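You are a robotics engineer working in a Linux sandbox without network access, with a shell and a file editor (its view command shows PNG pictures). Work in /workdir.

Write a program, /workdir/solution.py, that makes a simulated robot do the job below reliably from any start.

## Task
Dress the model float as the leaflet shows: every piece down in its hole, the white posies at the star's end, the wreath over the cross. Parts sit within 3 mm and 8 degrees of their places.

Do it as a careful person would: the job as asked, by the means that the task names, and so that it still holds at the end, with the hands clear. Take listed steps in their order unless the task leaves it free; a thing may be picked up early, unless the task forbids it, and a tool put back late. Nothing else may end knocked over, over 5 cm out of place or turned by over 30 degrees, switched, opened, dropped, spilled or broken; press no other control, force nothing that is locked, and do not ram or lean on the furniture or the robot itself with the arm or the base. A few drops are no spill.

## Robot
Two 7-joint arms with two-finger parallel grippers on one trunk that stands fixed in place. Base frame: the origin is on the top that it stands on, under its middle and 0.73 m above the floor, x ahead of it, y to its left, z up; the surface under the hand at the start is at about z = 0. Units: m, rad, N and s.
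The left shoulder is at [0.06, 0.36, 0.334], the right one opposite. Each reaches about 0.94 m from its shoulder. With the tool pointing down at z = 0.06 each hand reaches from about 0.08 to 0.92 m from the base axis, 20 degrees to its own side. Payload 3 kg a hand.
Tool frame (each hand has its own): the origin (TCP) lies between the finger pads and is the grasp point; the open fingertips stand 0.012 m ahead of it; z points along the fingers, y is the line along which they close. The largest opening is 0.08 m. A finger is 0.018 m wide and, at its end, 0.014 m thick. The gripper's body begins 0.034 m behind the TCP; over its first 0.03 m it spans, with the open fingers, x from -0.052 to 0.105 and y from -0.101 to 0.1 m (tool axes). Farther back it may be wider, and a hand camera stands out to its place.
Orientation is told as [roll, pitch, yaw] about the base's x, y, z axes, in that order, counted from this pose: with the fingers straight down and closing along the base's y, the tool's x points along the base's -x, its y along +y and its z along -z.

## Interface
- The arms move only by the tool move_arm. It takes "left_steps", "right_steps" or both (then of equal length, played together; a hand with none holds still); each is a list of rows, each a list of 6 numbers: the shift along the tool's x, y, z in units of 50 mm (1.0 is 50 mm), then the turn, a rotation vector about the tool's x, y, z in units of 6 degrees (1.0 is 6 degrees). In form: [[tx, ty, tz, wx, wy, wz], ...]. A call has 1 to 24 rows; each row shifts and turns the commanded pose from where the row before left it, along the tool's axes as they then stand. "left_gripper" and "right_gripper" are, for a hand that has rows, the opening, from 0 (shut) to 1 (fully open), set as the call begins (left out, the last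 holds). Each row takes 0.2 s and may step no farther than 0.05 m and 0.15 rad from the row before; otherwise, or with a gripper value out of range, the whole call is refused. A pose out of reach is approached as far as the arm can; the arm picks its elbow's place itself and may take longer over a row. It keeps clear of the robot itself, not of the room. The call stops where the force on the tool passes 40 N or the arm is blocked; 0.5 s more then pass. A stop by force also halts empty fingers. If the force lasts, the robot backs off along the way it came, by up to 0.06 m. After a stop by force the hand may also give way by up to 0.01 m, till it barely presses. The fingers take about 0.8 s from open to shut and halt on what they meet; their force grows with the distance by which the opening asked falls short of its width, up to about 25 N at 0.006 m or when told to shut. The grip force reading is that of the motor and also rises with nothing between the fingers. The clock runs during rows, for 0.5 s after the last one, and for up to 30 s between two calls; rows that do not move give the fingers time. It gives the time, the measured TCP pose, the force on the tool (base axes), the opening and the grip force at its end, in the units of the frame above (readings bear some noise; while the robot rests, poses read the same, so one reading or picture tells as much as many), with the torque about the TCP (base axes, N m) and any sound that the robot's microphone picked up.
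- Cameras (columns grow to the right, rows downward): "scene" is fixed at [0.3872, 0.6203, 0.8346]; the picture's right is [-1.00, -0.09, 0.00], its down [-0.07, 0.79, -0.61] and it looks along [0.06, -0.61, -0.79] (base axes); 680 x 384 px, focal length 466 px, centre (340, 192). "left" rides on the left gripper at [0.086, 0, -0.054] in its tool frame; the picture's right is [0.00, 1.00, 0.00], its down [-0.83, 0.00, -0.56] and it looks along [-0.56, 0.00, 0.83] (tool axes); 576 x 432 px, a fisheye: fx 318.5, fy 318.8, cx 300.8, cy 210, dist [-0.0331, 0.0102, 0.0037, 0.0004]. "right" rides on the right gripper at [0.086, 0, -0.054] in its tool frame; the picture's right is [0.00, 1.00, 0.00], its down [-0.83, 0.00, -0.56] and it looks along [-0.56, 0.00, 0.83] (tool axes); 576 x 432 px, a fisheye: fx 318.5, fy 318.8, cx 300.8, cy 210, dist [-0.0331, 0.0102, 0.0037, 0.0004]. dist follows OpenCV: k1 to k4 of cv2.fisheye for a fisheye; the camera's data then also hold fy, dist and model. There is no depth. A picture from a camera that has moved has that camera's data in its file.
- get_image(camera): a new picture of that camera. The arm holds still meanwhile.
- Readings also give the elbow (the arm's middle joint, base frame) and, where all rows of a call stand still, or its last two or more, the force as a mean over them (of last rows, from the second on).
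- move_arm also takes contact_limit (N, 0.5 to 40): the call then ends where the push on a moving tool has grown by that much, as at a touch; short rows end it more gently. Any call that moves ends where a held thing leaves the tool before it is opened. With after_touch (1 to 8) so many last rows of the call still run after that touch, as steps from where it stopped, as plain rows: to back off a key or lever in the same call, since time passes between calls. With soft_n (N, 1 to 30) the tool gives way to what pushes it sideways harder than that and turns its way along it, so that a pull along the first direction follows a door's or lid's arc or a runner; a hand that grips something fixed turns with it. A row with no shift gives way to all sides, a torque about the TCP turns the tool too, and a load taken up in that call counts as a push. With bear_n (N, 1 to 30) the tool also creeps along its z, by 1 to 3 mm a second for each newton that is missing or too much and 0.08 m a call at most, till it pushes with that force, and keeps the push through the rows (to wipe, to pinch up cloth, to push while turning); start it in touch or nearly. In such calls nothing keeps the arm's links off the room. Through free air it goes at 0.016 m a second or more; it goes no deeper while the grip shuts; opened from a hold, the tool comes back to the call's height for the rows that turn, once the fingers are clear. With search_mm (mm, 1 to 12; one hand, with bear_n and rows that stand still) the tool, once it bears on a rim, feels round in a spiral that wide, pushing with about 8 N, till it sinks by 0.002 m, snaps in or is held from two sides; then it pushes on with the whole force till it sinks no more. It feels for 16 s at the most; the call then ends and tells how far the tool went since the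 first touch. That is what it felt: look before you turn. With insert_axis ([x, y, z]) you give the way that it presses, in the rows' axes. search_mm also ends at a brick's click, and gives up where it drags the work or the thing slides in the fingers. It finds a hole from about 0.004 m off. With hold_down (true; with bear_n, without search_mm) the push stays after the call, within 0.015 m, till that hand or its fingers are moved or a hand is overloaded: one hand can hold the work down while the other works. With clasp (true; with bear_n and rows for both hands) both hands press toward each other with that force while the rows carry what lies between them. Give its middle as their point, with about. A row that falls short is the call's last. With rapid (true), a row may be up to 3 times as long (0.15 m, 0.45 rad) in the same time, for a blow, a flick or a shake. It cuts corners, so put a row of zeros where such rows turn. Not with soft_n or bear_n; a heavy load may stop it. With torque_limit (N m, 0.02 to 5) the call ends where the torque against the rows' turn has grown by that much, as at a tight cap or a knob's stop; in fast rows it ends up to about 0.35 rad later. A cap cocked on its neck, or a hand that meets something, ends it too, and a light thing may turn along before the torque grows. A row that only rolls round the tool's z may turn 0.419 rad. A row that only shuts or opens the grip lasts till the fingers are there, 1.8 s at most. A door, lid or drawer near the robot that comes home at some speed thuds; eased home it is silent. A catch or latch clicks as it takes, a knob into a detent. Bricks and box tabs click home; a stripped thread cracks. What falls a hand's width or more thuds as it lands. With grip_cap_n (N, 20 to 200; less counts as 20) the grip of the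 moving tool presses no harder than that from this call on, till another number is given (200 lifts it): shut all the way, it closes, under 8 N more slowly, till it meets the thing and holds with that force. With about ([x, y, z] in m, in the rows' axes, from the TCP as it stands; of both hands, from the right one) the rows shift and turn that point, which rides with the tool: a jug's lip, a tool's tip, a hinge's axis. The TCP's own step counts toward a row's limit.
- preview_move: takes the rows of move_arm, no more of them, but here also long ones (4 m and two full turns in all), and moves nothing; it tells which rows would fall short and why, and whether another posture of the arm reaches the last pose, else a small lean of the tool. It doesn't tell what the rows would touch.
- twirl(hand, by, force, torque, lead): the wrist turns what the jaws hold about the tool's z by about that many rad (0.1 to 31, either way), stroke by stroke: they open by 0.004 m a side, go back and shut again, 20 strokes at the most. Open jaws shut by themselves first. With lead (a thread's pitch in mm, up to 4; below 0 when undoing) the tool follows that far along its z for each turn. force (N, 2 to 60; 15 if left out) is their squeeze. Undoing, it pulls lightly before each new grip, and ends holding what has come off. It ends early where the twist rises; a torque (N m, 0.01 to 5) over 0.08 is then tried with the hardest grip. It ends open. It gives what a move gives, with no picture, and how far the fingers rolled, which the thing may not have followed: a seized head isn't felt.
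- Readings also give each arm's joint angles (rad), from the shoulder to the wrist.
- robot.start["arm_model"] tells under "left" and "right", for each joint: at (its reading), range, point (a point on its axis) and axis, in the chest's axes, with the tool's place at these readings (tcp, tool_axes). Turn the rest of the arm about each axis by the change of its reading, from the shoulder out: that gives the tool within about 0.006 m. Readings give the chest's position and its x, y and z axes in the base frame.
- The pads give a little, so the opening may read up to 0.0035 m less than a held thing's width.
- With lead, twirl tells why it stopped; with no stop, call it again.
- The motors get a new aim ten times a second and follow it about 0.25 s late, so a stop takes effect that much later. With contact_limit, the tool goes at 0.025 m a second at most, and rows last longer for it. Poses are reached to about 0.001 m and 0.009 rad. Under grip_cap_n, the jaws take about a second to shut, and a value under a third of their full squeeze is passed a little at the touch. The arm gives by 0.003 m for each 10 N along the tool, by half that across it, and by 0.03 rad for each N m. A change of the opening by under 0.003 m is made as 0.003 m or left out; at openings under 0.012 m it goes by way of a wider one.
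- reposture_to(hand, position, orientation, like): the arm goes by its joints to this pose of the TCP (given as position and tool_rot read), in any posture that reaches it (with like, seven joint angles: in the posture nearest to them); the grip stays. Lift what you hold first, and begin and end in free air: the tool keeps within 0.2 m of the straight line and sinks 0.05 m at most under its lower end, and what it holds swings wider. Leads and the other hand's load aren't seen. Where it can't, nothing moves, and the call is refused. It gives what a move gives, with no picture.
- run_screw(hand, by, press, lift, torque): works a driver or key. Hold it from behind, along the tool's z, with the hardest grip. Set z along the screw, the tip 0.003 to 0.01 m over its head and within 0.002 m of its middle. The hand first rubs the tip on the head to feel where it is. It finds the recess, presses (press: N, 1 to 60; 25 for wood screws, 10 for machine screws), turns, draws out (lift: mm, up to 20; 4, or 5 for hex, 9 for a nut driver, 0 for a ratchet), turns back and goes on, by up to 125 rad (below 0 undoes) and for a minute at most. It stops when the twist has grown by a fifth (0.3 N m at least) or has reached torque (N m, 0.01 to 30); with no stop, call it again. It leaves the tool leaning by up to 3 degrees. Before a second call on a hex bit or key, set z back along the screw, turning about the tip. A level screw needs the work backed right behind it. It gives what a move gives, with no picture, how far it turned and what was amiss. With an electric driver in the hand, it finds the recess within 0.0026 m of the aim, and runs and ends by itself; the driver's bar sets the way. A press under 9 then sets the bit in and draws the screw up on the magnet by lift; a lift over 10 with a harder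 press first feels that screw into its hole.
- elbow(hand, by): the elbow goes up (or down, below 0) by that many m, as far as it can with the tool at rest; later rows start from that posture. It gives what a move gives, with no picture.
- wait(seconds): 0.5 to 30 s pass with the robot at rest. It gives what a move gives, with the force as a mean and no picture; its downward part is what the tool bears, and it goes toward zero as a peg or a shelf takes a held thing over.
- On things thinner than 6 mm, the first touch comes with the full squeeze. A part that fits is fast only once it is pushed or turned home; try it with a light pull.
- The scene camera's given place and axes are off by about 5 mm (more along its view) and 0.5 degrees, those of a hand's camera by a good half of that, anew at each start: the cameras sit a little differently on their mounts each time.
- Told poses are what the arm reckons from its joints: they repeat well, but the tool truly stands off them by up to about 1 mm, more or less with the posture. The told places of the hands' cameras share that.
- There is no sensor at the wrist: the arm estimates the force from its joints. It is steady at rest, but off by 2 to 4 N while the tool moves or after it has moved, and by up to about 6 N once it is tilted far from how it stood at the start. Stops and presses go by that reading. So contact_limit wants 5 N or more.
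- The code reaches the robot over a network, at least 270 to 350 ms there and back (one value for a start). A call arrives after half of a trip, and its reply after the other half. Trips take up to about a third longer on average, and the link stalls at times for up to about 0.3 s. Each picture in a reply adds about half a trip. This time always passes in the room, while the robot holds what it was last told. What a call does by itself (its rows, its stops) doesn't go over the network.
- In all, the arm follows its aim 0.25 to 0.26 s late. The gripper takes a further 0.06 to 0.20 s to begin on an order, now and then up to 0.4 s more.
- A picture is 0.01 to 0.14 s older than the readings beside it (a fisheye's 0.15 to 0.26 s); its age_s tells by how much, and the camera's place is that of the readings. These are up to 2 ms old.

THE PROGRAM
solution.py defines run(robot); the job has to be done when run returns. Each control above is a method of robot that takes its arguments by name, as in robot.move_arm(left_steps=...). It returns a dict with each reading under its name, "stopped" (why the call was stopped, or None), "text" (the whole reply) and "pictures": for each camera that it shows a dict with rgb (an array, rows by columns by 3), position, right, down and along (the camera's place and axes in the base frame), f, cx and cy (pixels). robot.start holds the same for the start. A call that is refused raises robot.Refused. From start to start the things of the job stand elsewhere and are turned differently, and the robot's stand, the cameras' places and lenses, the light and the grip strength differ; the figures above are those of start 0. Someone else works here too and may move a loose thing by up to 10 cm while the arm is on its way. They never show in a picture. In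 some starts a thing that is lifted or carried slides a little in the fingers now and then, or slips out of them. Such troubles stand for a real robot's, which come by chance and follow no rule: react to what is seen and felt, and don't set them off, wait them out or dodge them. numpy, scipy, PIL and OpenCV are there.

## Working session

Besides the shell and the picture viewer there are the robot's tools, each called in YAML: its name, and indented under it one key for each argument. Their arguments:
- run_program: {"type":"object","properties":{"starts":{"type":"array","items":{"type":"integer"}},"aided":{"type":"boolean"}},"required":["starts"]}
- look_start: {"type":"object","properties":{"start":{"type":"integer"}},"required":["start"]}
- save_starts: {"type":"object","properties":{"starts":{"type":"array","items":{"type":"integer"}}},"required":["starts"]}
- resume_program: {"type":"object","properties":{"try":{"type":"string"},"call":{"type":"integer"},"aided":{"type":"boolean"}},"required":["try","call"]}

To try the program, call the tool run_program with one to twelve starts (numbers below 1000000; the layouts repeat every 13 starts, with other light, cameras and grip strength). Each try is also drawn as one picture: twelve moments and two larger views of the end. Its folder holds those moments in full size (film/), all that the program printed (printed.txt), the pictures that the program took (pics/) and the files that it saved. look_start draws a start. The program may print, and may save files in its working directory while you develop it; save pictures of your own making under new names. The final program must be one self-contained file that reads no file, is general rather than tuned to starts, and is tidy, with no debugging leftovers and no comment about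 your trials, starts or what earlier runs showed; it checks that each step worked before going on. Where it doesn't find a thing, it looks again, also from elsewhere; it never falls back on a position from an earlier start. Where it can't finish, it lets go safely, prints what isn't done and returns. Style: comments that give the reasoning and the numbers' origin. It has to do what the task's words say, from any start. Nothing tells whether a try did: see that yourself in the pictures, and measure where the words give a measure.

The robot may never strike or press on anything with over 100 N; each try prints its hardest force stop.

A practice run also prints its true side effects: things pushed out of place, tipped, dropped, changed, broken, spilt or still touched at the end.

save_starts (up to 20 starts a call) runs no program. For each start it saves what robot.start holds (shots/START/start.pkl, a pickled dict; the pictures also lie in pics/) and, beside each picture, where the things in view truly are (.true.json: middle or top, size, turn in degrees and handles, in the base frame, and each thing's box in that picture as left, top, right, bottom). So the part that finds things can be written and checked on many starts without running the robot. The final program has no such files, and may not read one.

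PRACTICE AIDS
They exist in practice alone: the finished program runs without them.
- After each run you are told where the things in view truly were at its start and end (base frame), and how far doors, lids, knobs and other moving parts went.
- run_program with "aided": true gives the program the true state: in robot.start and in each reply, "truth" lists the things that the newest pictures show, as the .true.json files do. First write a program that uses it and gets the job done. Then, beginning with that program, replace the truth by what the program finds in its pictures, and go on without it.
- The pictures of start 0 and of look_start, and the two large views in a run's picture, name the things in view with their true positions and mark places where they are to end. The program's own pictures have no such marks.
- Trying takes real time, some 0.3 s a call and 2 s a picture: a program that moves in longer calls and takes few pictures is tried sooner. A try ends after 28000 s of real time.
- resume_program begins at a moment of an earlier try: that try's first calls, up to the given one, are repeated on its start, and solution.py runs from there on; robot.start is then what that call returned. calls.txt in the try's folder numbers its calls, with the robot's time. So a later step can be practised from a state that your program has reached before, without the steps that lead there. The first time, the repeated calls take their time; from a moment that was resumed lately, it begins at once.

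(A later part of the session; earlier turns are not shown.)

```bash
cd /workdir && wc -l src/*.py && cat src/10_geometry.py src/20_models.py
```

```text
    95 src/10_geometry.py
   223 src/20_models.py
   239 src/30_seeing.py
   131 src/45_clearance.py
   202 src/47_finding.py
   246 src/48_scene.py
   187 src/50_arms.py
   447 src/60_plans.py
   456 src/70_job.py
  2226 total
"""Dress the model float in the order of its leaflet.

The hand cameras find the float, the two boards and every piece by fitting
solid models of them to the pictures. Each piece is taken with a grip that
clears its neighbours, passed to the other hand if it lay on its side, measured
in the fingers, pushed into its hole and looked at again.

Lengths are metres, except in the models, which are written in millimetres.
A pose is a 4 x 4 matrix.
"""
import contextlib
import copy
import itertools

import cv2
import numpy as np
from scipy.spatial import ConvexHull
from scipy.spatial.transform import Rotation

MM = 0.001
DEG = np.pi / 180
UP = np.array([0.0, 0.0, 1.0])
OPEN = 0.08  # the largest opening
RANDOM = np.random.default_rng(0)
FINGERS_DOWN = np.diag([-1.0, 1.0, -1.0])  # the tool's axes at roll = pitch = yaw = 0


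# ---------------------------------------------------------------- poses

def rot(vector):
    return Rotation.from_rotvec(vector).as_matrix()


def turn_of(matrix):
    return Rotation.from_matrix(matrix).as_rotvec()


def unit(v):
    return v / (np.linalg.norm(v, axis=-1, keepdims=True) + 1e-12)


def pose(place=(0, 0, 0), axes=np.eye(3)):
    """One pose, or a stack of them if places or axes come as stacks."""
    place, axes = np.asarray(place, float), np.asarray(axes, float)
    out = np.zeros(np.broadcast_shapes(place.shape[:-1], axes.shape[:-2]) + (4, 4))
    out[..., :3, :3], out[..., :3, 3], out[..., 3, 3] = axes, place, 1
    return out


def flat_pose(x, y, z, yaw):
    return pose((x, y, z), rot(UP * yaw))


def inv(T):
    axes = np.swapaxes(T[..., :3, :3], -1, -2)
    return pose(-(axes @ T[..., :3, 3:])[..., 0], axes)


def carry(T, points):
    """The points, given in the frame T, in the frame that T is given in."""
    return points @ np.swapaxes(T[..., :3, :3], -1, -2) + T[..., None, :3, 3]


def spot(T, point):
    return T[..., :3, :3] @ np.asarray(point, float) + T[..., :3, 3]


def shifted(T, by):
    return pose(by) @ T


def raised(T, by):
    return shifted(T, UP * by)


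def angle(a, b):
    return np.arccos(np.clip(np.sum(unit(a) * unit(b), axis=-1), -1, 1))


def swing(a, b):
    """The shortest rotation that brings direction a onto direction b."""
    return rot(unit(np.cross(a, b + np.array([1e-6, 2e-6, 0]))) * angle(a, b)[..., None])


def turned_like(goal, T, turns):
    """The goal, spun about its z as near to T as a thing with so many like turns (0: a round one) allows."""
    change = inv(goal) @ T
    spin = np.arctan2(change[1, 0] - change[0, 1], change[0, 0] + change[1, 1])
    return goal @ flat_pose(0, 0, 0, np.round(spin * turns / (2 * np.pi)) * 2 * np.pi / turns if turns else spin)


def between(A, B, share):
    turn = rot(turn_of(B[:3, :3] @ A[:3, :3].T) * share)
    return pose(A[:3, 3] + share * (B[:3, 3] - A[:3, 3]), turn @ A[:3, :3])


# ---------------------------------------------------------------- solid models

# Each material's colour in hand camera pictures, as logarithms relative to the table's colour:
# the means of red/green, blue/green and brightness, their spreads, and the slopes of
# red/green with blue/green, red/green with brightness and blue/green with brightness.
COLOURS = {
    "table": (-0.01, 0.00, -0.10, 0.019, 0.024, 0.36, 0.11, 0.00, 0.05),
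    "floor": (0.22, -0.11, 0.02, 0.021, 0.032, 0.24, -0.18, -0.04, 0.16),
    "board": (0.37, -0.24, -0.42, 0.026, 0.036, 0.32, -0.10, -0.05, 0.04),
    "deck": (0.49, -0.22, -0.59, 0.029, 0.077, 0.28, -0.41, -0.02, 0.24),
    "tier": (0.26, -0.36, -0.10, 0.019, 0.045, 0.25, -0.10, -0.03, 0.16),
    "band": (0.35, -0.70, -0.71, 0.037, 0.149, 0.34, -0.17, -0.10, 0.51),
    "skirt": (0.76, 0.12, -1.32, 0.069, 0.055, 0.27, 0.41, -0.13, 0.15),
    "hole": (0.44, -0.61, -1.62, 0.141, 0.437, 0.53, -0.10, -0.16, -0.12),
    "gold": (0.35, -0.75, -0.55, 0.058, 0.209, 0.38, -0.13, -0.13, 0.38),
    "amber": (0.50, -0.68, -0.69, 0.038, 0.311, 0.27, -0.19, -0.03, 0.70),
    "pink": (0.75, 0.38, -0.29, 0.040, 0.047, 0.32, 0.97, -0.16, 0.08),
    "white": (0.13, 0.07, 0.05, 0.028, 0.033, 0.34, -0.20, -0.04, 0.10),
    "silver": (0.13, 0.06, -0.10, 0.033, 0.040, 0.40, -0.20, -0.04, 0.10),
    "leaf": (0.10, 0.00, -1.00, 0.150, 0.100, 0.40, 0.00, 0.00, 0.00),
    "wax": (0.20, -0.16, -0.04, 0.027, 0.030, 0.31, -0.10, -0.11, 0.14),
    "red": (1.20, 0.18, -0.75, 0.063, 0.035, 0.30, 0.82, -0.15, 0.10),
    "yellow": (0.33, -0.94, -0.41, 0.022, 0.120, 0.28, -0.04, -0.06, 0.30),
    "walnut": (0.45, -0.19, -1.09, 0.059, 0.114, 0.33, -0.55, -0.04, 0.30),
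}
MATERIAL = {name: i for i, name in enumerate([*COLOURS, "paper", "robot", "anything"])}
# How far (mm) petals, studs, facets and fringes stand off the models' outlines; other materials are true to 0.3 mm.
ROUGHNESS = {"red": 1.0, "pink": 1.0, "white": 0.8, "leaf": 1.0, "yellow": 0.6, "amber": 0.8, "skirt": 2.5}


def box(material, x, y, z):
    """x and y are ranges or half widths, z is a range."""
    x, y = [(-v, v) if np.isscalar(v) else v for v in (x, y)]
    return material, np.array(list(itertools.product(x, y, z)), float)


def lathe(material, profile, at=(0, 0), sides=16):
    """A convex turned body from its (height, radius) outline."""
    a = np.arange(sides) * 2 * np.pi / sides
    grow = 2 / (1 + np.cos(np.pi / sides))  # the polygon straddles the true circle
    return material, np.array([(at[0] + grow * r * c, at[1] + grow * r * s, z)
                               for z, r in profile for c, s in zip(np.cos(a), np.sin(a))])


def loft(material, layers):
    """A convex body through rectangles, each (height, half x, half y)."""
    return material, np.array([(*corner, z) for z, x, y in layers for corner in four(x, y)], float)


def four(x, y):
    return [(sx * x, sy * y) for sy in (-1, 1) for sx in (-1, 1)]


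def round_hole(x, y, z, radius):
    """A hole is drawn as a dark skin on the face that it is in."""
    return lathe("hole", [(z - 0.02, radius), (z + 0.02, radius)], (x, y), 12)


def square_hole(x, y, z, half_x, half_y):
    return box("hole", (x - half_x, x + half_x), (y - half_y, y + half_y), (z - 0.02, z + 0.02))


def all_round(count):
    """Directions spread evenly over a sphere, along a golden-angle spiral."""
    z, a = np.linspace(-1, 1, count), np.arange(count) * 2.39996
    return np.stack([np.sqrt(1 - z * z) * np.cos(a), np.sqrt(1 - z * z) * np.sin(a), z], 1)


SIDES = all_round(90)


class Model:
    """A thing made of convex solids. With a spacing (mm), it also gets the points that finding it needs."""

    def __init__(self, solids, spacing=4):
        planes, starts, edges, facets = [], [], [], []
        for index, (material, corners) in enumerate(solids):
            hull = ConvexHull(corners * MM)
            starts.append(sum(len(p) for p in planes))
            planes.append(np.unique(hull.equations.round(7), axis=0))
            for face, (triangle, others) in enumerate(zip(hull.simplices, hull.neighbors)):
                normal = hull.equations[face, :3]
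                facets.append((*hull.points[triangle], normal, [index] * 3))
                for k, other in enumerate(others):
                    if face < other and normal @ hull.equations[other, :3] < 0.99999:
                        edges.append((*hull.points[np.delete(triangle, k)], normal, hull.equations[other, :3],
                                      [ROUGHNESS.get(material, 0.3) * MM] * 3))
        self.planes, self.starts, self.edges = np.vstack(planes), np.array(starts), np.array(edges)
        self.materials = np.array([MATERIAL[name] for name, _ in solids])
        self.corners = np.vstack([corners for _, corners in solids]) * MM
        self.centre = (self.corners.min(0) + self.corners.max(0)) / 2
        self.radius = np.linalg.norm(self.corners - self.centre, axis=1).max()
        if spacing:
            self.sample_skin(np.array(facets, float), 240 if self.radius < 0.1 else 2000)
            self.sample_edges(spacing * MM)
            self.find_rests()

    def sample_skin(self, facets, count):
        """Points spread evenly over the outer skin, and the area that each shows toward each of SIDES."""
        random = np.random.default_rng(0)
        area = np.linalg.norm(np.cross(facets[:, 1] - facets[:, 0], facets[:, 2] - facets[:, 0]), axis=1) / 2
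        chosen = facets[random.choice(len(facets), 4 * count, p=area / area.sum())]
        points = np.einsum("ni,nij->nj", random.dirichlet(np.ones(3), len(chosen)), chosen[:, :3])
        outer = self.distance(points + chosen[:, 3] * 0.1 * MM) > 0
        self.skin, chosen = points[outer][:count], chosen[outer][:count]
        self.skin_materials = self.materials[chosen[:, 4, 0].astype(int)]
        self.shown = np.maximum(SIDES @ chosen[:, 3].T, 0) * area.sum() * outer.mean() / count
        for shown, side in zip(self.shown, SIDES):
            eye = self.centre + side * 8 * self.radius
            shown *= self.cast(np.eye(4), eye, unit(self.skin - eye))[0] > np.linalg.norm(self.skin - eye, axis=1) - MM

    def sample_edges(self, spacing):
        """Points along the edges, for clearances; of those in one cell the outermost stays."""
        points = np.vstack([np.linspace(a, b, int(np.linalg.norm(b - a) / spacing) + 2) for a, b in self.edges[:, :2]])
        points = points[np.argsort(-np.linalg.norm(points - self.centre, axis=1))]
        points = points[self.distance(points) > -0.3 * MM]
        self.cloud = points[np.unique(np.floor(points / spacing), axis=0, return_index=True)[1]]

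    def find_rests(self):
        """The poses in which it can lie on a level face with its centre over the origin; the first is in a hole."""
        faces, weight = ConvexHull(self.corners).equations, self.skin.mean(0) * (0, 0, 1)
        height = -(faces[:, :3] @ weight + faces[:, 3])
        feet = weight + faces[:, :3] * height[:, None]
        stable = np.flatnonzero((feet @ faces[:, :3].T + faces[:, 3]).max(1) < 1e-6)
        alike = np.round(np.stack([faces[stable, 2] * 20, height[stable] / MM / 2], 1))
        faces = faces[stable[np.unique(alike, axis=0, return_index=True)[1]]]
        rests = pose(np.outer(-faces[:, 3], UP), swing(faces[:, :3], -UP))
        self.rests = np.concatenate([np.eye(4)[None], shifted(rests, spot(rests, self.centre) * (-1, -1, 0))])

    def distance(self, points):
        """At most the distance from the model; below zero inside it."""
        outside = points @ self.planes[:, :3].T + self.planes[:, 3]
        return np.maximum.reduceat(outside, self.starts, axis=-1).min(-1)

    def tops(self, T, xy):
        """The model's highest point over each place, -inf where it isn't."""
        normals = self.planes[:, :3] @ T[:3, :3].T
        slope = np.where(np.abs(normals[:, 2]) < 1e-6, 1e-6, normals[:, 2])
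        meet = (-(xy @ normals[:, :2].T + self.planes[:, 3] - normals @ T[:3, 3]) / slope).astype(np.float32)
        top = np.minimum.reduceat(np.where(slope > 0, meet, np.inf), self.starts, axis=1)
        bottom = np.maximum.reduceat(np.where(slope < 0, meet, -np.inf), self.starts, axis=1)
        return np.where(top >= bottom, top, -np.inf).max(1)

    def cast(self, T, origin, rays):
        """How far each ray goes till it meets the model at pose T, and the material there."""
        origin, rays = spot(inv(T), origin), rays @ T[:3, :3]
        depth, material = np.full(len(rays), np.inf), np.full(len(rays), -1)
        to_centre = self.centre - origin
        near = np.flatnonzero((rays @ to_centre) ** 2 > to_centre @ to_centre - self.radius ** 2)
        height = (self.planes[:, :3] @ origin + self.planes[:, 3]).astype(np.float32)
        for part in np.array_split(near, 1 + len(near) * len(height) // 400000):
            slope = (rays[part] @ self.planes[:, :3].T + 1e-12).astype(np.float32)
            meet = -height / slope
            enter = np.maximum.reduceat(np.where(slope < 0, meet, -np.inf), self.starts, axis=1)
            leave = np.minimum.reduceat(np.where(slope > 0, meet, np.inf), self.starts, axis=1)
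            enter[(enter > leave) | (enter < 0)] = np.inf
            depth[part], material[part] = enter.min(1), self.materials[enter.argmin(1)]
        return depth, np.where(np.isfinite(depth), material, -1)


# All sizes are the kit's own, measured from hand camera pictures of its parts.
# The float's frame lies on the table under its middle; the star's end, which
# has the knocker's slot, is at -y.
DECK, TIER, BOARD_TOP, MOUND = 80, 108, 20, 29
LANTERN_HOLES, POSY_HOLES, STICK_HOLES, SLOT = four(83, 127), four(83, 46), four(34, 72), (0, -127)
FLOAT = Model(
    [box("skirt", 102, 147, (0, 58)), box("band", 105, 150, (58, DECK - 0.3)), box("deck", 105, 150, (DECK - 0.3, DECK)),
     box("band", 56, 95, (DECK, TIER - 0.3)), box("tier", 56, 95, (TIER - 0.3, TIER)),
     square_hole(0, 0, TIER, 9.5, 9.5), square_hole(*SLOT, DECK, 9.5, 4.5)]
    + [round_hole(x, y, DECK, 4.8) for x, y in LANTERN_HOLES + POSY_HOLES]
    + [round_hole(x, y, TIER, 4.8) for x, y in STICK_HOLES], spacing=6)
BOARD = Model([box("board", 90, 140, (0, BOARD_TOP))], spacing=6)
BOARD_HOLES = [(x, y) for x in (-62, 0, 62) for y in (-102, -34, 34, 102)]
# The leaflet, an A3 card, leans back by 30 degrees over its folded foot; its frame lies in the middle of the fold.
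LEAFLET = Model([("paper", np.array([(x, y, z) for x in (-212, 212) for y, z in ((0, 0), (150, 260), (153, 258), (3, 0))], float)),
                 box("paper", 212, (0, 190), (0, 1))], spacing=8)
# The robot's own fixed parts in the base frame: the trunk's post with its foot and plate, and the arms' feet.
STAND_SOLIDS = [lathe("robot", [(0, 50), (60, 50)], (10, 3)), box("robot", (-65, 65), 35, (60, 130)),
                lathe("robot", [(130, 26), (900, 26)])] + [solid for y in (-360, 360) for solid in (
                    box("robot", (-60, 80), (y - 92, y + 92), (0, 25)), box("robot", (-90, 60), (y - 70, y + 70), (25, 110)),
                    lathe("robot", [(0, 73), (30, 73), (140, 58)], (60, y)), lathe("robot", [(140, 58), (390, 58)], (60, y)))]
STAND = Model(STAND_SOLIDS, spacing=None)

# A piece's frame has z along its axis and its origin where it rests on the
# face that it is stuck into; its pin is below that.
PIN = [(-12, 2.5), (-10, 4), (0, 4)]


def posy(colour):
    return Model([lathe("silver", PIN), lathe(colour, [(0, 10.7), (3, 10.7), (8, 6)]),
                  lathe(colour, [(8, 6), (13, 11), (26, 11), (30, 8.5)]), lathe(colour, [(30, 8.5), (35, 11.5)]),
                  lathe("leaf", [(35, 12), (37, 12)]), lathe(colour, [(37, 11.5), (40, 14), (46, 14), (48.5, 10)]),
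                  lathe(colour, [(48.5, 8), (51, 9.5), (55, 9), (58.5, 4)])])


MODELS = {
    "mound": Model([box("board", 8.8, 8.8, (-12, 0)),
                    lathe("red", [(0, 26.2), (6, 26.8), (12, 26.1), (18, 24.9), (24, 20.1), (MOUND, 14.3)], sides=20),
                    square_hole(0, 0, MOUND, 6.4, 6.4)]),
    "knocker": Model([box("gold", 8.8, 3.8, (-12, 0)), box("walnut", 21, 9, (0, 5)),
                      loft("gold", [(5, 18.3, 6), (13, 18.3, 6), (15.5, 14.5, 6), (18.4, 7, 6)]),
                      loft("gold", [(18.4, 7, 6), (25, 6.5, 6), (28, 3.5, 6)])]),
    "candlestick": Model([lathe("gold", PIN), lathe("gold", [(0, 11.6), (4, 11.6), (9, 4.5)]),
                          lathe("gold", [(9, 4.5), (12, 7.4), (18, 4)]),
                          lathe("gold", [(18, 4), (23.4, 9.3), (40, 9.3)]), round_hole(0, 0, 40, 7.1)]),
    "white posy": posy("white"),
    "pink posy": posy("pink"),
    "lantern": Model([lathe("silver", PIN), lathe("silver", [(0, 12), (3, 12), (9, 4.5)]),
                      lathe("silver", [(9, 4.5), (20, 4.5)]), lathe("silver", [(20, 4.5), (24.7, 12.8), (27, 12.8)]),
                      lathe("amber", [(27, 12.3), (56, 12.3)]), lathe("silver", [(56, 14.2), (61, 14.2), (71, 2.3)]),
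                      lathe("silver", [(71, 2), (75, 3.2), (79, 0.6)], sides=8)]),
    "taper": Model([lathe("wax", [(-14, 4.3), (-12, 6), (43.5, 6), (45.5, 4)])]),
    "cross": Model([box("walnut", 6, 6, (-14, 112)), box("walnut", 49, 6, (80, 92)),
                    loft("gold", [(111, 6.5, 6.5), (118, 6.5, 6.5), (126, 2, 2)])]
                   + [box("gold", (s * 49, s * 54), 6.5, (79.5, 92.5)) for s in (-1, 1)]
                   + [box("white", (s * 28, s * 40), 7, (80, 93)) for s in (-1, 1)]
                   + [box("white", (s * 28, s * 40.5), (t * 6, t * 7), (35, 80)) for s, t in four(1, 1)]),
    "wreath": Model([lathe("yellow", [(0, 15.3), (14, 15.3)]), lathe("yellow", [(3, 15), (5.5, 19.2), (8.5, 19.2), (11, 15)]),
                     round_hole(0, 0, 0, 9.4), round_hole(0, 0, 14, 9.4)]),
}

TURNS = {kind: {"mound": 4, "knocker": 2, "cross": 2}.get(kind, 0) for kind in MODELS}  # like turns in a circle; 0: round
```

```bash
cd /workdir && cat src/48_scene.py src/50_arms.py
```

```text
# ---------------------------------------------------------------- what lies where

class Trouble(Exception):
    """A step didn't go as planned; the message says how. Things may not be where they were seen."""


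class Hitch(Trouble):
    """A trouble that left everything where it was."""


class Place:
    """Where a piece is to end, in the float's frame, its step in the leaflet, and the place that carries it."""

    def __init__(self, step, kind, xy, z, on=None):
        self.step, self.kind, self.T, self.on = step, kind, pose(np.array([*xy, z]) * MM), on


def leaflet_order():
    mound = Place(1, "mound", (0, 0), TIER)
    sticks = [Place(2, "candlestick", xy, TIER) for xy in STICK_HOLES]
    cross = Place(6, "cross", (0, 0), TIER + MOUND, on=mound)
    return [mound, Place(1, "knocker", SLOT, DECK), *sticks,
            *(Place(3, "white posy" if y < 0 else "pink posy", (x, y), DECK) for x, y in POSY_HOLES),
            *(Place(4, "lantern", xy, DECK) for xy in LANTERN_HOLES),
            *(Place(5, "taper", xy, TIER + 40, on=stick) for xy, stick in zip(STICK_HOLES, sticks)),
            cross, Place(7, "wreath", (0, 0), TIER + MOUND + 92, on=cross)]


PLACES = leaflet_order()
# How far a thing may be from where it was seen before: about the error of a view from far off.
SETTLED = np.array([2 * MM, 2 * MM, 1e-6, 1e-6, 1e-6, 1 * DEG])


def overlap(piece, thing):
    """How deep a piece, but for its pin, reaches into another thing."""
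    body = piece.model.skin[piece.model.skin[:, 2] > 0]
    return -thing.model.distance(carry(inv(thing.T) @ piece.T, body)).min()


def sits_at(kind, T, goal, within, lean=6 * DEG):
    """Whether a piece at T is within so many metres of the goal, and turned like it; the task allows 8 degrees."""
    miss = inv(turned_like(goal, T, TURNS[kind])) @ T
    return np.linalg.norm(miss[:3, 3]) < within and np.linalg.norm(turn_of(miss[:3, :3])) < lean


class Scene:
    """Everything on the table, as last seen. It begins with the table and the float."""

    def __init__(self, views, arms):
        self.arms, self.stand = arms, Thing("stand", STAND, np.eye(4))
        self.boards, self.leaflet, self.loose, self.seated = [], None, [], {}
        self.table = Table([Backdrop(view) for view in views])
        self.float = find_fixture([Backdrop(view, self.table, [self.stand]) for view in views[::2]], "float", FLOAT)
        if self.float is None:
            raise Trouble("the float isn't to be seen")

    @property
    def fixtures(self):
        return [thing for thing in (self.stand, self.float, self.leaflet, *self.boards) if thing]

    @property
    def things(self):
        return [*self.fixtures, *self.seated.values(), *self.loose]

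    def but(self, thing):
        return [other for other in self.things if other is not thing]

    def around(self, thing, reach=0.12):
        """The other things that could hide a part of this one."""
        return [other for other in self.but(thing)
                if np.linalg.norm(other.centre - thing.centre) < other.model.radius + thing.model.radius + reach]

    def heights(self):
        return table_map(self.things)

    def safe_heights(self):
        """The heights that hold even if a thing has been moved by 10 cm since it was seen."""
        return table_map([]).at_least(self.heights().widened(0.1))

    def missing(self, kind):
        known = self.things + [arm.load for arm in self.arms if arm.load]
        return sum(place.kind == kind for place in PLACES) - sum(thing.kind == kind for thing in known)

    def lacks(self):
        return any(self.missing(kind) > 0 for kind in MODELS)

    def goal(self, place):
        return self.float.T @ place.T

    def seat(self, place):
        """Note a place as filled. What carries it must be there, too."""
        self.seated[place] = Thing(place.kind, MODELS[place.kind], self.goal(place))
        if place.on:
            self.seat(place.on)

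    def could_hold_piece(self, points):
        free = (self.table.inside_by(points) > 5 * MM) & (points[:, 2] > 0) & (points[:, 2] < TALLEST)
        for thing in self.fixtures:
            free &= thing.model.distance(carry(inv(thing.T), points)) > (0 if thing.kind in ("float", "board") else 0.012)
        return free

    def level(self, xy):
        """The height of the face under a place."""
        return max([0.0] + [thing.model.tops(thing.T, xy[None, :2])[0] for thing in (self.float, *self.boards)])

    def fit(self, thing, views, **options):
        fit = Fit(thing.model, thing.T, views, thing.slack, others=self.around(thing), **options)
        thing.T, thing.support = fit.T, fit.support
        return fit

    def confirm(self, views):
        """Measure the float and the boards anew, as far as they show; what is stuck in them goes along."""
        for thing in (self.float, *self.boards):
            fit = Fit(thing.model, thing.T, views, SETTLED, others=self.around(thing), spreads=(5, 2.5, 1.2))
            if fit.count < 40:
                continue
            if fit.weakest < 0.3 or np.linalg.norm((fit.T - thing.T)[:3, 3]) > 8 * MM:
                raise Trouble(f"the {thing.kind} isn't where it was")
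            for piece in (*self.seated.values(), *self.loose):
                if thing.model.distance(spot(inv(thing.T) @ piece.T, (0, 0, -5 * MM))) < 0 and piece.T[2, 2] > 0.99:
                    piece.T = fit.T @ inv(thing.T) @ piece.T
            thing.T = fit.T
        for place, piece in self.seated.items():
            piece.T = self.goal(place)

    def take_stock(self, views, earlier):
        """Find all the rest. From an earlier scene come the float's heading and the places that were filled."""
        backdrops = [Backdrop(view, self.table, self.fixtures) for view in views]
        ends = [self.float.T, self.float.T @ flat_pose(0, 0, 0, np.pi)]
        if earlier:
            self.float.T = max(ends, key=lambda T: T[:3, 0] @ earlier.float.T[:3, 0])
        else:  # only the star's end has a slot; the other one is bare deck
            slot = np.array([(x, SLOT[1] + y, DECK) for x in (-6, -3, 0, 3, 6) for y in (-1.5, 1.5)]) * MM
            self.float.T = min(ends, key=lambda T: sum(b.likelihood_at(carry(T, slot), "deck") for b in backdrops))
        for _ in range(2):
            if board := find_fixture(backdrops, "board", BOARD):
                self.fit(board, views, spreads=(8, 6, 4, 2, 1))
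                self.boards.append(board)
                for backdrop in backdrops:
                    backdrop.paint(board)
        self.leaflet = find_fixture(backdrops, "leaflet", LEAFLET)
        backdrops = [b.with_things([self.leaflet] if self.leaflet else []) for b in backdrops]
        self.keep_seated(earlier.seated if earlier else [], backdrops)
        backdrops = [b.with_things(self.seated.values()) for b in backdrops]
        self.find_pieces(backdrops, [Thing(p.kind, p.model, p.T, p.slack) for p in earlier.loose] if earlier else [])
        return backdrops

    def keep_seated(self, places, backdrops):
        """Take these places as filled, but for those where the pictures clearly show no such piece."""
        pieces = {place: Thing(place.kind, MODELS[place.kind], self.goal(place)) for place in places}
        bare = [b.with_things(pieces.values()) for b in backdrops]
        for hidden, backdrop in zip(bare, backdrops):
            hidden.known = backdrop.known
        for place, piece in pieces.items():
            _, mean, views = np.ravel(judge(bare, piece.model, piece.T[None]))
            if mean > 0.5 or views < 1:
                self.seat(place)

    def possible(self, guess):
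        """Whether a piece can lie so: over the table, resting on something, and not sunk in anything."""
        lowest, around = carry(guess.T, guess.model.corners)[:, 2].min(), self.around(guess, 0)
        deepest = max([overlap(guess, other) for other in around], default=-1)
        return (self.could_hold_piece(guess.centre[None])[0] and lowest > -6 * MM
                and (lowest < 6 * MM or deepest > -6 * MM) and deepest < 5 * MM)

    def rate(self, guess, backdrops):
        """How well a guess at a piece matches in colour and outline once it is fitted."""
        self.fit(guess, [b.view for b in backdrops])
        total, mean, views = np.ravel(judge(backdrops, guess.model, guess.T[None]))
        # With three more freedoms a leaning pose always matches a little better.
        return (mean > 1 and views > 1.2 and self.possible(guess)) * total * guess.support * (1 if guess.slack is FLAT else 0.85)

    def find_pieces(self, backdrops, guesses=()):
        """Add the missing pieces that the views show: first the guesses and those in holes, then those anywhere."""
        guesses = [*guesses, *(Thing(p.kind, MODELS[p.kind], self.goal(p)) for p in PLACES if p not in self.seated)]
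        for board, hole in itertools.product(self.boards, BOARD_HOLES):
            guesses += [Thing(kind, model, board.T @ pose(np.array([*hole, BOARD_TOP]) * MM)) for kind, model in MODELS.items()]
        self.accept([(guess, facing(backdrops, guess.centre, 5)) for guess in guesses], backdrops, 1.5, 0.5)
        for least in (1.7, 1.0):
            guesses = []
            for material, kinds in TELLTALES.items():
                kinds = [kind for kind in kinds if self.missing(kind) > 0]
                for seed in unexplained(backdrops, material, self.could_hold_piece) if kinds else []:
                    seeing = facing(backdrops, seed, 5)
                    guesses += [(guess, seeing) for kind in kinds
                                for guess in guesses_around(seeing, kind, material, seed, self.level(seed)) if self.possible(guess)]
            self.accept(guesses, backdrops, least, 0.33)
        for piece, place in itertools.product(list(self.loose), PLACES):
            if piece.kind == place.kind and sits_at(place.kind, piece.T, self.goal(place), 4 * MM):
                self.loose.remove(piece)
                self.seat(place)

    def hiding_places(self, backdrops):
        """Where a missing piece is likeliest: where its colours show unexplained, then where the table showed least."""
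        places = [seed for material, kinds in TELLTALES.items() if any(self.missing(kind) > 0 for kind in kinds)
                  for seed in unexplained(backdrops, material, self.could_hold_piece)]
        cells = np.mgrid[-0.1:0.95:0.02, -0.7:0.7:0.02, 0:1].reshape(3, -1).T
        cells[:, 2] = 0.012 - table_map(self.fixtures).room(cells, 0)
        cells = cells[self.could_hold_piece(cells) & (cells[:, 2] < 0.15) & (self.table.inside_by(cells) > 0.03)]
        seen = sum(b.gain_at(cells, 0, 0)[1] for b in backdrops) + RANDOM.uniform(0, 2, len(cells))
        # Pieces that fall come to rest near the float and the boards as a rule.
        seen += 10 * table_map([self.float, *self.boards]).apart(cells, 0.01)
        places = places[:3] + list(cells[np.argsort(seen)])
        kept = []
        while places and len(kept) < 6:
            kept.append(places[0])
            places = [place for place in places if np.linalg.norm(place - kept[-1]) > 0.12]
        return kept

    def accept(self, guesses, backdrops, least_gain, least_support):
        """Take the clearest guess against its rivals, let it explain its pixels away, and go on with the next."""
        while guesses := self.ranked(guesses, least_gain):
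            leader, seeing = guesses[0]
            rivals = [guess for guess, _ in guesses if np.linalg.norm(guess.centre - leader.centre) < 0.025]
            guesses = [pair for pair in guesses if pair[0] not in rivals]
            best, best_rate = None, 0
            for count, guess in enumerate(rivals[:30]):
                # A true pose has over 0.6 of its outline on edges as a rule; a false one that has the right colours, 0.4.
                if count >= 4 and best and best.support > 0.6:
                    break
                rate = self.rate(guess, seeing)
                if rate > best_rate and guess.support > least_support:
                    best, best_rate = guess, rate
            if best:
                if best.kind == "wreath" and best.T[2, 2] < 0:  # both its faces are alike
                    best.T = best.T @ pose(2 * best.model.centre, rot((np.pi, 0, 0)))
                self.loose.append(best)
                for backdrop in backdrops:
                    backdrop.paint(best)

    def ranked(self, guesses, least):
        """The guesses that are still open and explain enough, the best first and each only once."""
        scored, kept = [], []
        for guess, seeing in guesses:
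            if self.missing(guess.kind) > 0 and all(np.linalg.norm(guess.centre - p.centre) > 0.012 for p in self.loose):
                total, mean, _ = np.ravel(judge(seeing, guess.model, guess.T[None]))
                if mean > least:
                    scored.append((total / len(seeing) * (1 if guess.slack is FLAT else 0.8), guess, seeing))
        for _, guess, seeing in sorted(scored, key=lambda entry: -entry[0]):
            if not any(guess.kind == other.kind and guess.slack is other.slack and guess.T[:3, 2] @ other.T[:3, 2] > 0.97
                       and np.linalg.norm(guess.centre - other.centre) < 3 * MM
                       and not (TURNS[guess.kind] and abs(guess.T[:3, 0] @ other.T[:3, 0]) < 0.97) for other, _ in kept):
                kept.append((guess, seeing))
        return kept

# ---------------------------------------------------------------- arms

LINK = 0.058  # the radius of the arm's links and joints


class Arm:
    """One arm with its hand and camera. Both arms share `readings`, the newest reply."""

    # An elbow-up posture with the wrist in the middle of its range, and how much each joint is drawn to it.
    REST = np.array([0, 0, 0, 2.1, 0, 1.1, -0.785])
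    PULL = np.array([0.1, 0.2, 0.5, 0.2, 0.5, 0.3, 0.0])

    def __init__(self, robot, side, readings):
        self.robot, self.side, self.readings = robot, side, readings
        self.sign = 1 if side == "left" else -1
        model = robot.start["arm_model"][side]
        chest = pose(readings["chest position"], np.array(readings["chest axes"]).T)
        self.at, self.range = np.array(model["at"]), np.array(model["range"])
        self.points, self.axes = carry(chest, np.array(model["point"])), unit(np.array(model["axis"]) @ chest[:3, :3].T)
        self.tool_at = chest @ pose(model["tcp"], rot(turn_of(np.array(model["tool_axes"]).T)))
        self.mount = np.eye(4)    # the error of the camera's told place
        self.calibrated = False
        self.white = np.ones(3)   # the table's colour in this camera
        self.load = None          # the piece in the fingers
        self.other = None

    def reading(self, name):
        return np.array(self.readings[f"{self.side}_{name}"])

    @property
    def tool(self):
        return pose(self.reading("position"), Rotation.from_euler("xyz", self.reading("tool_rot")).as_matrix() @ FINGERS_DOWN)

    @property
    def joints(self):
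        return self.reading("joint angles")

    @property
    def width(self):
        return float(self.reading("width"))

    def forward(self, q):
        """For n postures: the tool's poses, and the points and directions of the joints' axes."""
        R, t, points, axes = np.eye(3), np.zeros((len(q), 3)), [], []
        for point, axis, change in zip(self.points, self.axes, (q - self.at).T[:, :, None, None]):
            points.append(R @ point + t)
            axes.append(R @ axis + 0 * t)
            cross = np.cross(np.eye(3), axis)
            R = R @ (np.eye(3) + np.sin(change) * cross + (1 - np.cos(change)) * (cross @ cross))
            t = points[-1] - R @ point
        return pose(t, R) @ self.tool_at, np.stack(points, 1), np.stack(axes, 1)

    def solve(self, tools, near=None, rounds=30, swivel=0.0):
        """Postures for these tool poses, and how far each stays from a joint's end (below 0: out of reach).

        `swivel` is the third joint's wanted reading, which lays the elbow over to one side.
        """
        rest = self.REST + np.eye(7)[2] * swivel
        if near is None:
            q = np.tile(rest, (len(tools), 1))
            q[:, 0] = self.turn_toward(spot(tools, (0, 0, -0.2))) - swivel
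            q[:, 6] += self.twist(self.forward(q)[0], tools)
        else:
            q = np.array(np.broadcast_to(near, (len(tools), 7)))
        low, high = self.range[:, 0] + 0.05, self.range[:, 1] - 0.05
        for left in range(rounds, -1, -1):
            now, points, axes = self.forward(q)
            # A radian counts as 0.3 m; the damping keeps the steps small near a stretched or folded arm.
            miss = np.hstack([tools[:, :3, 3] - now[:, :3, 3], 0.3 * turn_of(tools[:, :3, :3] @ np.swapaxes(now[:, :3, :3], 1, 2))])
            if left == 0:
                break
            slopes = np.concatenate([np.cross(axes, now[:, None, :3, 3] - points), 0.3 * axes], 2)
            drift = (rest - q) * self.PULL * (0.3 if left > 6 else 0)
            wanted = miss - np.einsum("nij,ni->nj", slopes, drift)
            step = drift + (slopes @ np.linalg.solve(np.swapaxes(slopes, 1, 2) @ slopes + 5e-4 * np.eye(6), wanted[..., None]))[..., 0]
            q = q + step / np.maximum(1, np.abs(step).max(1) / 0.4)[:, None]
            q[:, :6] = np.clip(q[:, :6], low[:6], high[:6])
        if near is None:
            q[:, 6] = (q[:, 6] - self.REST[6] + np.pi) % (2 * np.pi) - np.pi + self.REST[6]
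        spare = np.minimum(q - self.range[:, 0], self.range[:, 1] - q).min(1)
        return q, np.where(np.linalg.norm(miss, axis=1) < 1.5 * MM, spare, -1.0)

    def turn_toward(self, points):
        """The first joint's reading at which the arm points at these places."""
        out = points - self.points[0]
        return np.arctan2(out[..., 1], out[..., 0]) * np.sign(self.axes[0, 2])

    def twist(self, now, tools):
        """The last joint's turn that best brings the tool's x axis round to where it is wanted."""
        x = np.einsum("nij,ni->nj", swing(now[:, :3, 2], tools[:, :3, 2]) @ now[:, :3, :3], tools[:, :3, 0])
        return np.arctan2(x[:, 1], x[:, 0]) * np.sign(self.axes[6] @ self.tool_at[:3, 2])

    def balls(self, q):
        """Centres of balls of radius LINK that cover the arm from the wrist back; the first seven lie below the elbow."""
        tools, p, a = self.forward(q)
        p, a = np.swapaxes(p, 0, 1), np.swapaxes(a, 0, 1)
        along = unit(a[4] * np.sum(a[4] * (p[4] - p[3]), -1, keepdims=True))  # the two arms count this joint opposite ways
        forearm = [p[4] - along * back + a[5] * side for back, side in ((0, 0), (0, 0.072), (0.08, 0.062), (0.16, 0.03), (0.23, 0), (0.3, 0))]
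        knuckles = [p[joint] + a[joint] * side * half for joint, half in ((3, 0.055), (1, 0.07)) for side in (-1, 1)]
        return np.stack([spot(tools, (0, 0, -0.22)), *forearm, *knuckles, *(p[1] + (p[2] - p[1]) * share for share in (0.3, 0.55, 0.8))], 1)

    def order(self, control, **arguments):
        try:
            self.readings.update(getattr(self.robot, control)(**arguments))
        except self.robot.Refused as refusal:
            raise Hitch(f"the {self.side} arm's order was refused: {refusal}")
        stopped = self.readings["stopped"]
        if stopped and self.load and "left the tool" in stopped:
            self.readings.update(self.robot.wait(seconds=1))  # the opening tells, once the fingers have shut
        return stopped

    def follow(self, goals, step=0.045, opening=None, preview=True, **options):
        """Move straight from goal to goal. Gives why the arm was stopped, or None.

        An arm that falls short strays from its way, so the rows are previewed first.
        """
        goals = list(goals)
        if opening is not None:
            options[self.side + "_gripper"] = float(np.clip(opening / OPEN, 0, 1))
        while goals:
            rows, at = [], self.tool  # a call's rows count from where the tool is
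            while goals and len(rows) < 24:
                whole = inv(at) @ goals[0]
                count = int(max(np.linalg.norm(whole[:3, 3]) / step, np.linalg.norm(turn_of(whole[:3, :3])) / 0.14)) + 1
                end = between(at, goals[0], 1 / count) if count > 1 else goals.pop(0)
                change, at = inv(at) @ end, end
                rows.append(np.r_[change[:3, 3] / (50 * MM), turn_of(change[:3, :3]) / (6 * DEG)].tolist())
            steps = {self.side + "_steps": rows}
            if preview and "short by" in self.robot.preview_move(**steps)["text"]:
                raise Hitch(f"the {self.side} hand can't get there from its posture")
            if stopped := self.order("move_arm", **steps, **options):
                return stopped
            if not self.is_at(at, 12 * MM):
                return "it has strayed from its way"
        return None

    def expect_free(self, stopped):
        if stopped:
            raise Trouble(f"the {self.side} hand didn't get to its aim: {stopped}")

    def is_at(self, goal, within):
        miss = inv(goal) @ self.tool
        return np.linalg.norm(miss[:3, 3]) < within and np.linalg.norm(turn_of(miss[:3, :3])) < within / 0.12

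    def grip(self, opening):
        self.follow([self.tool], opening=opening, preview=False)

    def withdraw(self, goal, step=0.006):
        """Go back the way that the hand came, slowly, so that a pin or a finger slides out without catching."""
        self.follow([goal], step, preview=False)

    def feel_to(self, goals, step=0.02):
        """Move through the goals till the hand touches something. 6 N is just over the force reading's drift."""
        self.follow(goals, step, contact_limit=6)
        return self.is_at(goals[-1], 3 * MM)

    def feel_for_hole(self):
        """Bear on a rim and feel round it in a spiral, straight down whichever way the hand leans."""
        self.order("move_arm", **{self.side + "_steps": [[0] * 6] * 3}, bear_n=8, search_mm=4,
                   insert_axis=(-UP @ self.tool[:3, :3]).tolist())

    def turn_joints(self, q):
        """Go to a posture with all joints turning evenly. Rows would let the elbow drift, so they are the second choice."""
        way = self.forward(np.linspace(self.joints, q, 17))[0]
        places = way[:, :3, 3]
        bulge = np.linalg.norm(places - np.linspace(places[0], places[-1], 17), axis=1).max()
        if bulge > 0.15 or places[:, 2].min() < places[[0, -1], 2].min() - 0.04:  # the robot allows 0.2 and 0.05
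            self.turn_joints((self.joints + q) / 2)
            self.turn_joints(q)
            return
        try:
            stopped = self.order("reposture_to", hand=self.side, position=places[-1].tolist(), like=q.tolist(),
                                 orientation=Rotation.from_matrix(way[-1, :3, :3] @ FINGERS_DOWN).as_euler("xyz").tolist())
        except Hitch:
            stopped = self.follow(way[1:])
        self.expect_free(stopped)

    def look(self):
        other_hand = Thing("hand", Model(gripper_solids(self.other.width), spacing=None), self.other.tool)
        picture = self.robot.get_image(camera=self.side)["pictures"][self.side]
        return View(picture, self.mount, self.white, self.tool, self.width, [other_hand])

    @property
    def held(self):
        """The load in the base frame."""
        return Thing(self.load.kind, self.load.model, self.tool @ self.load.T)
```

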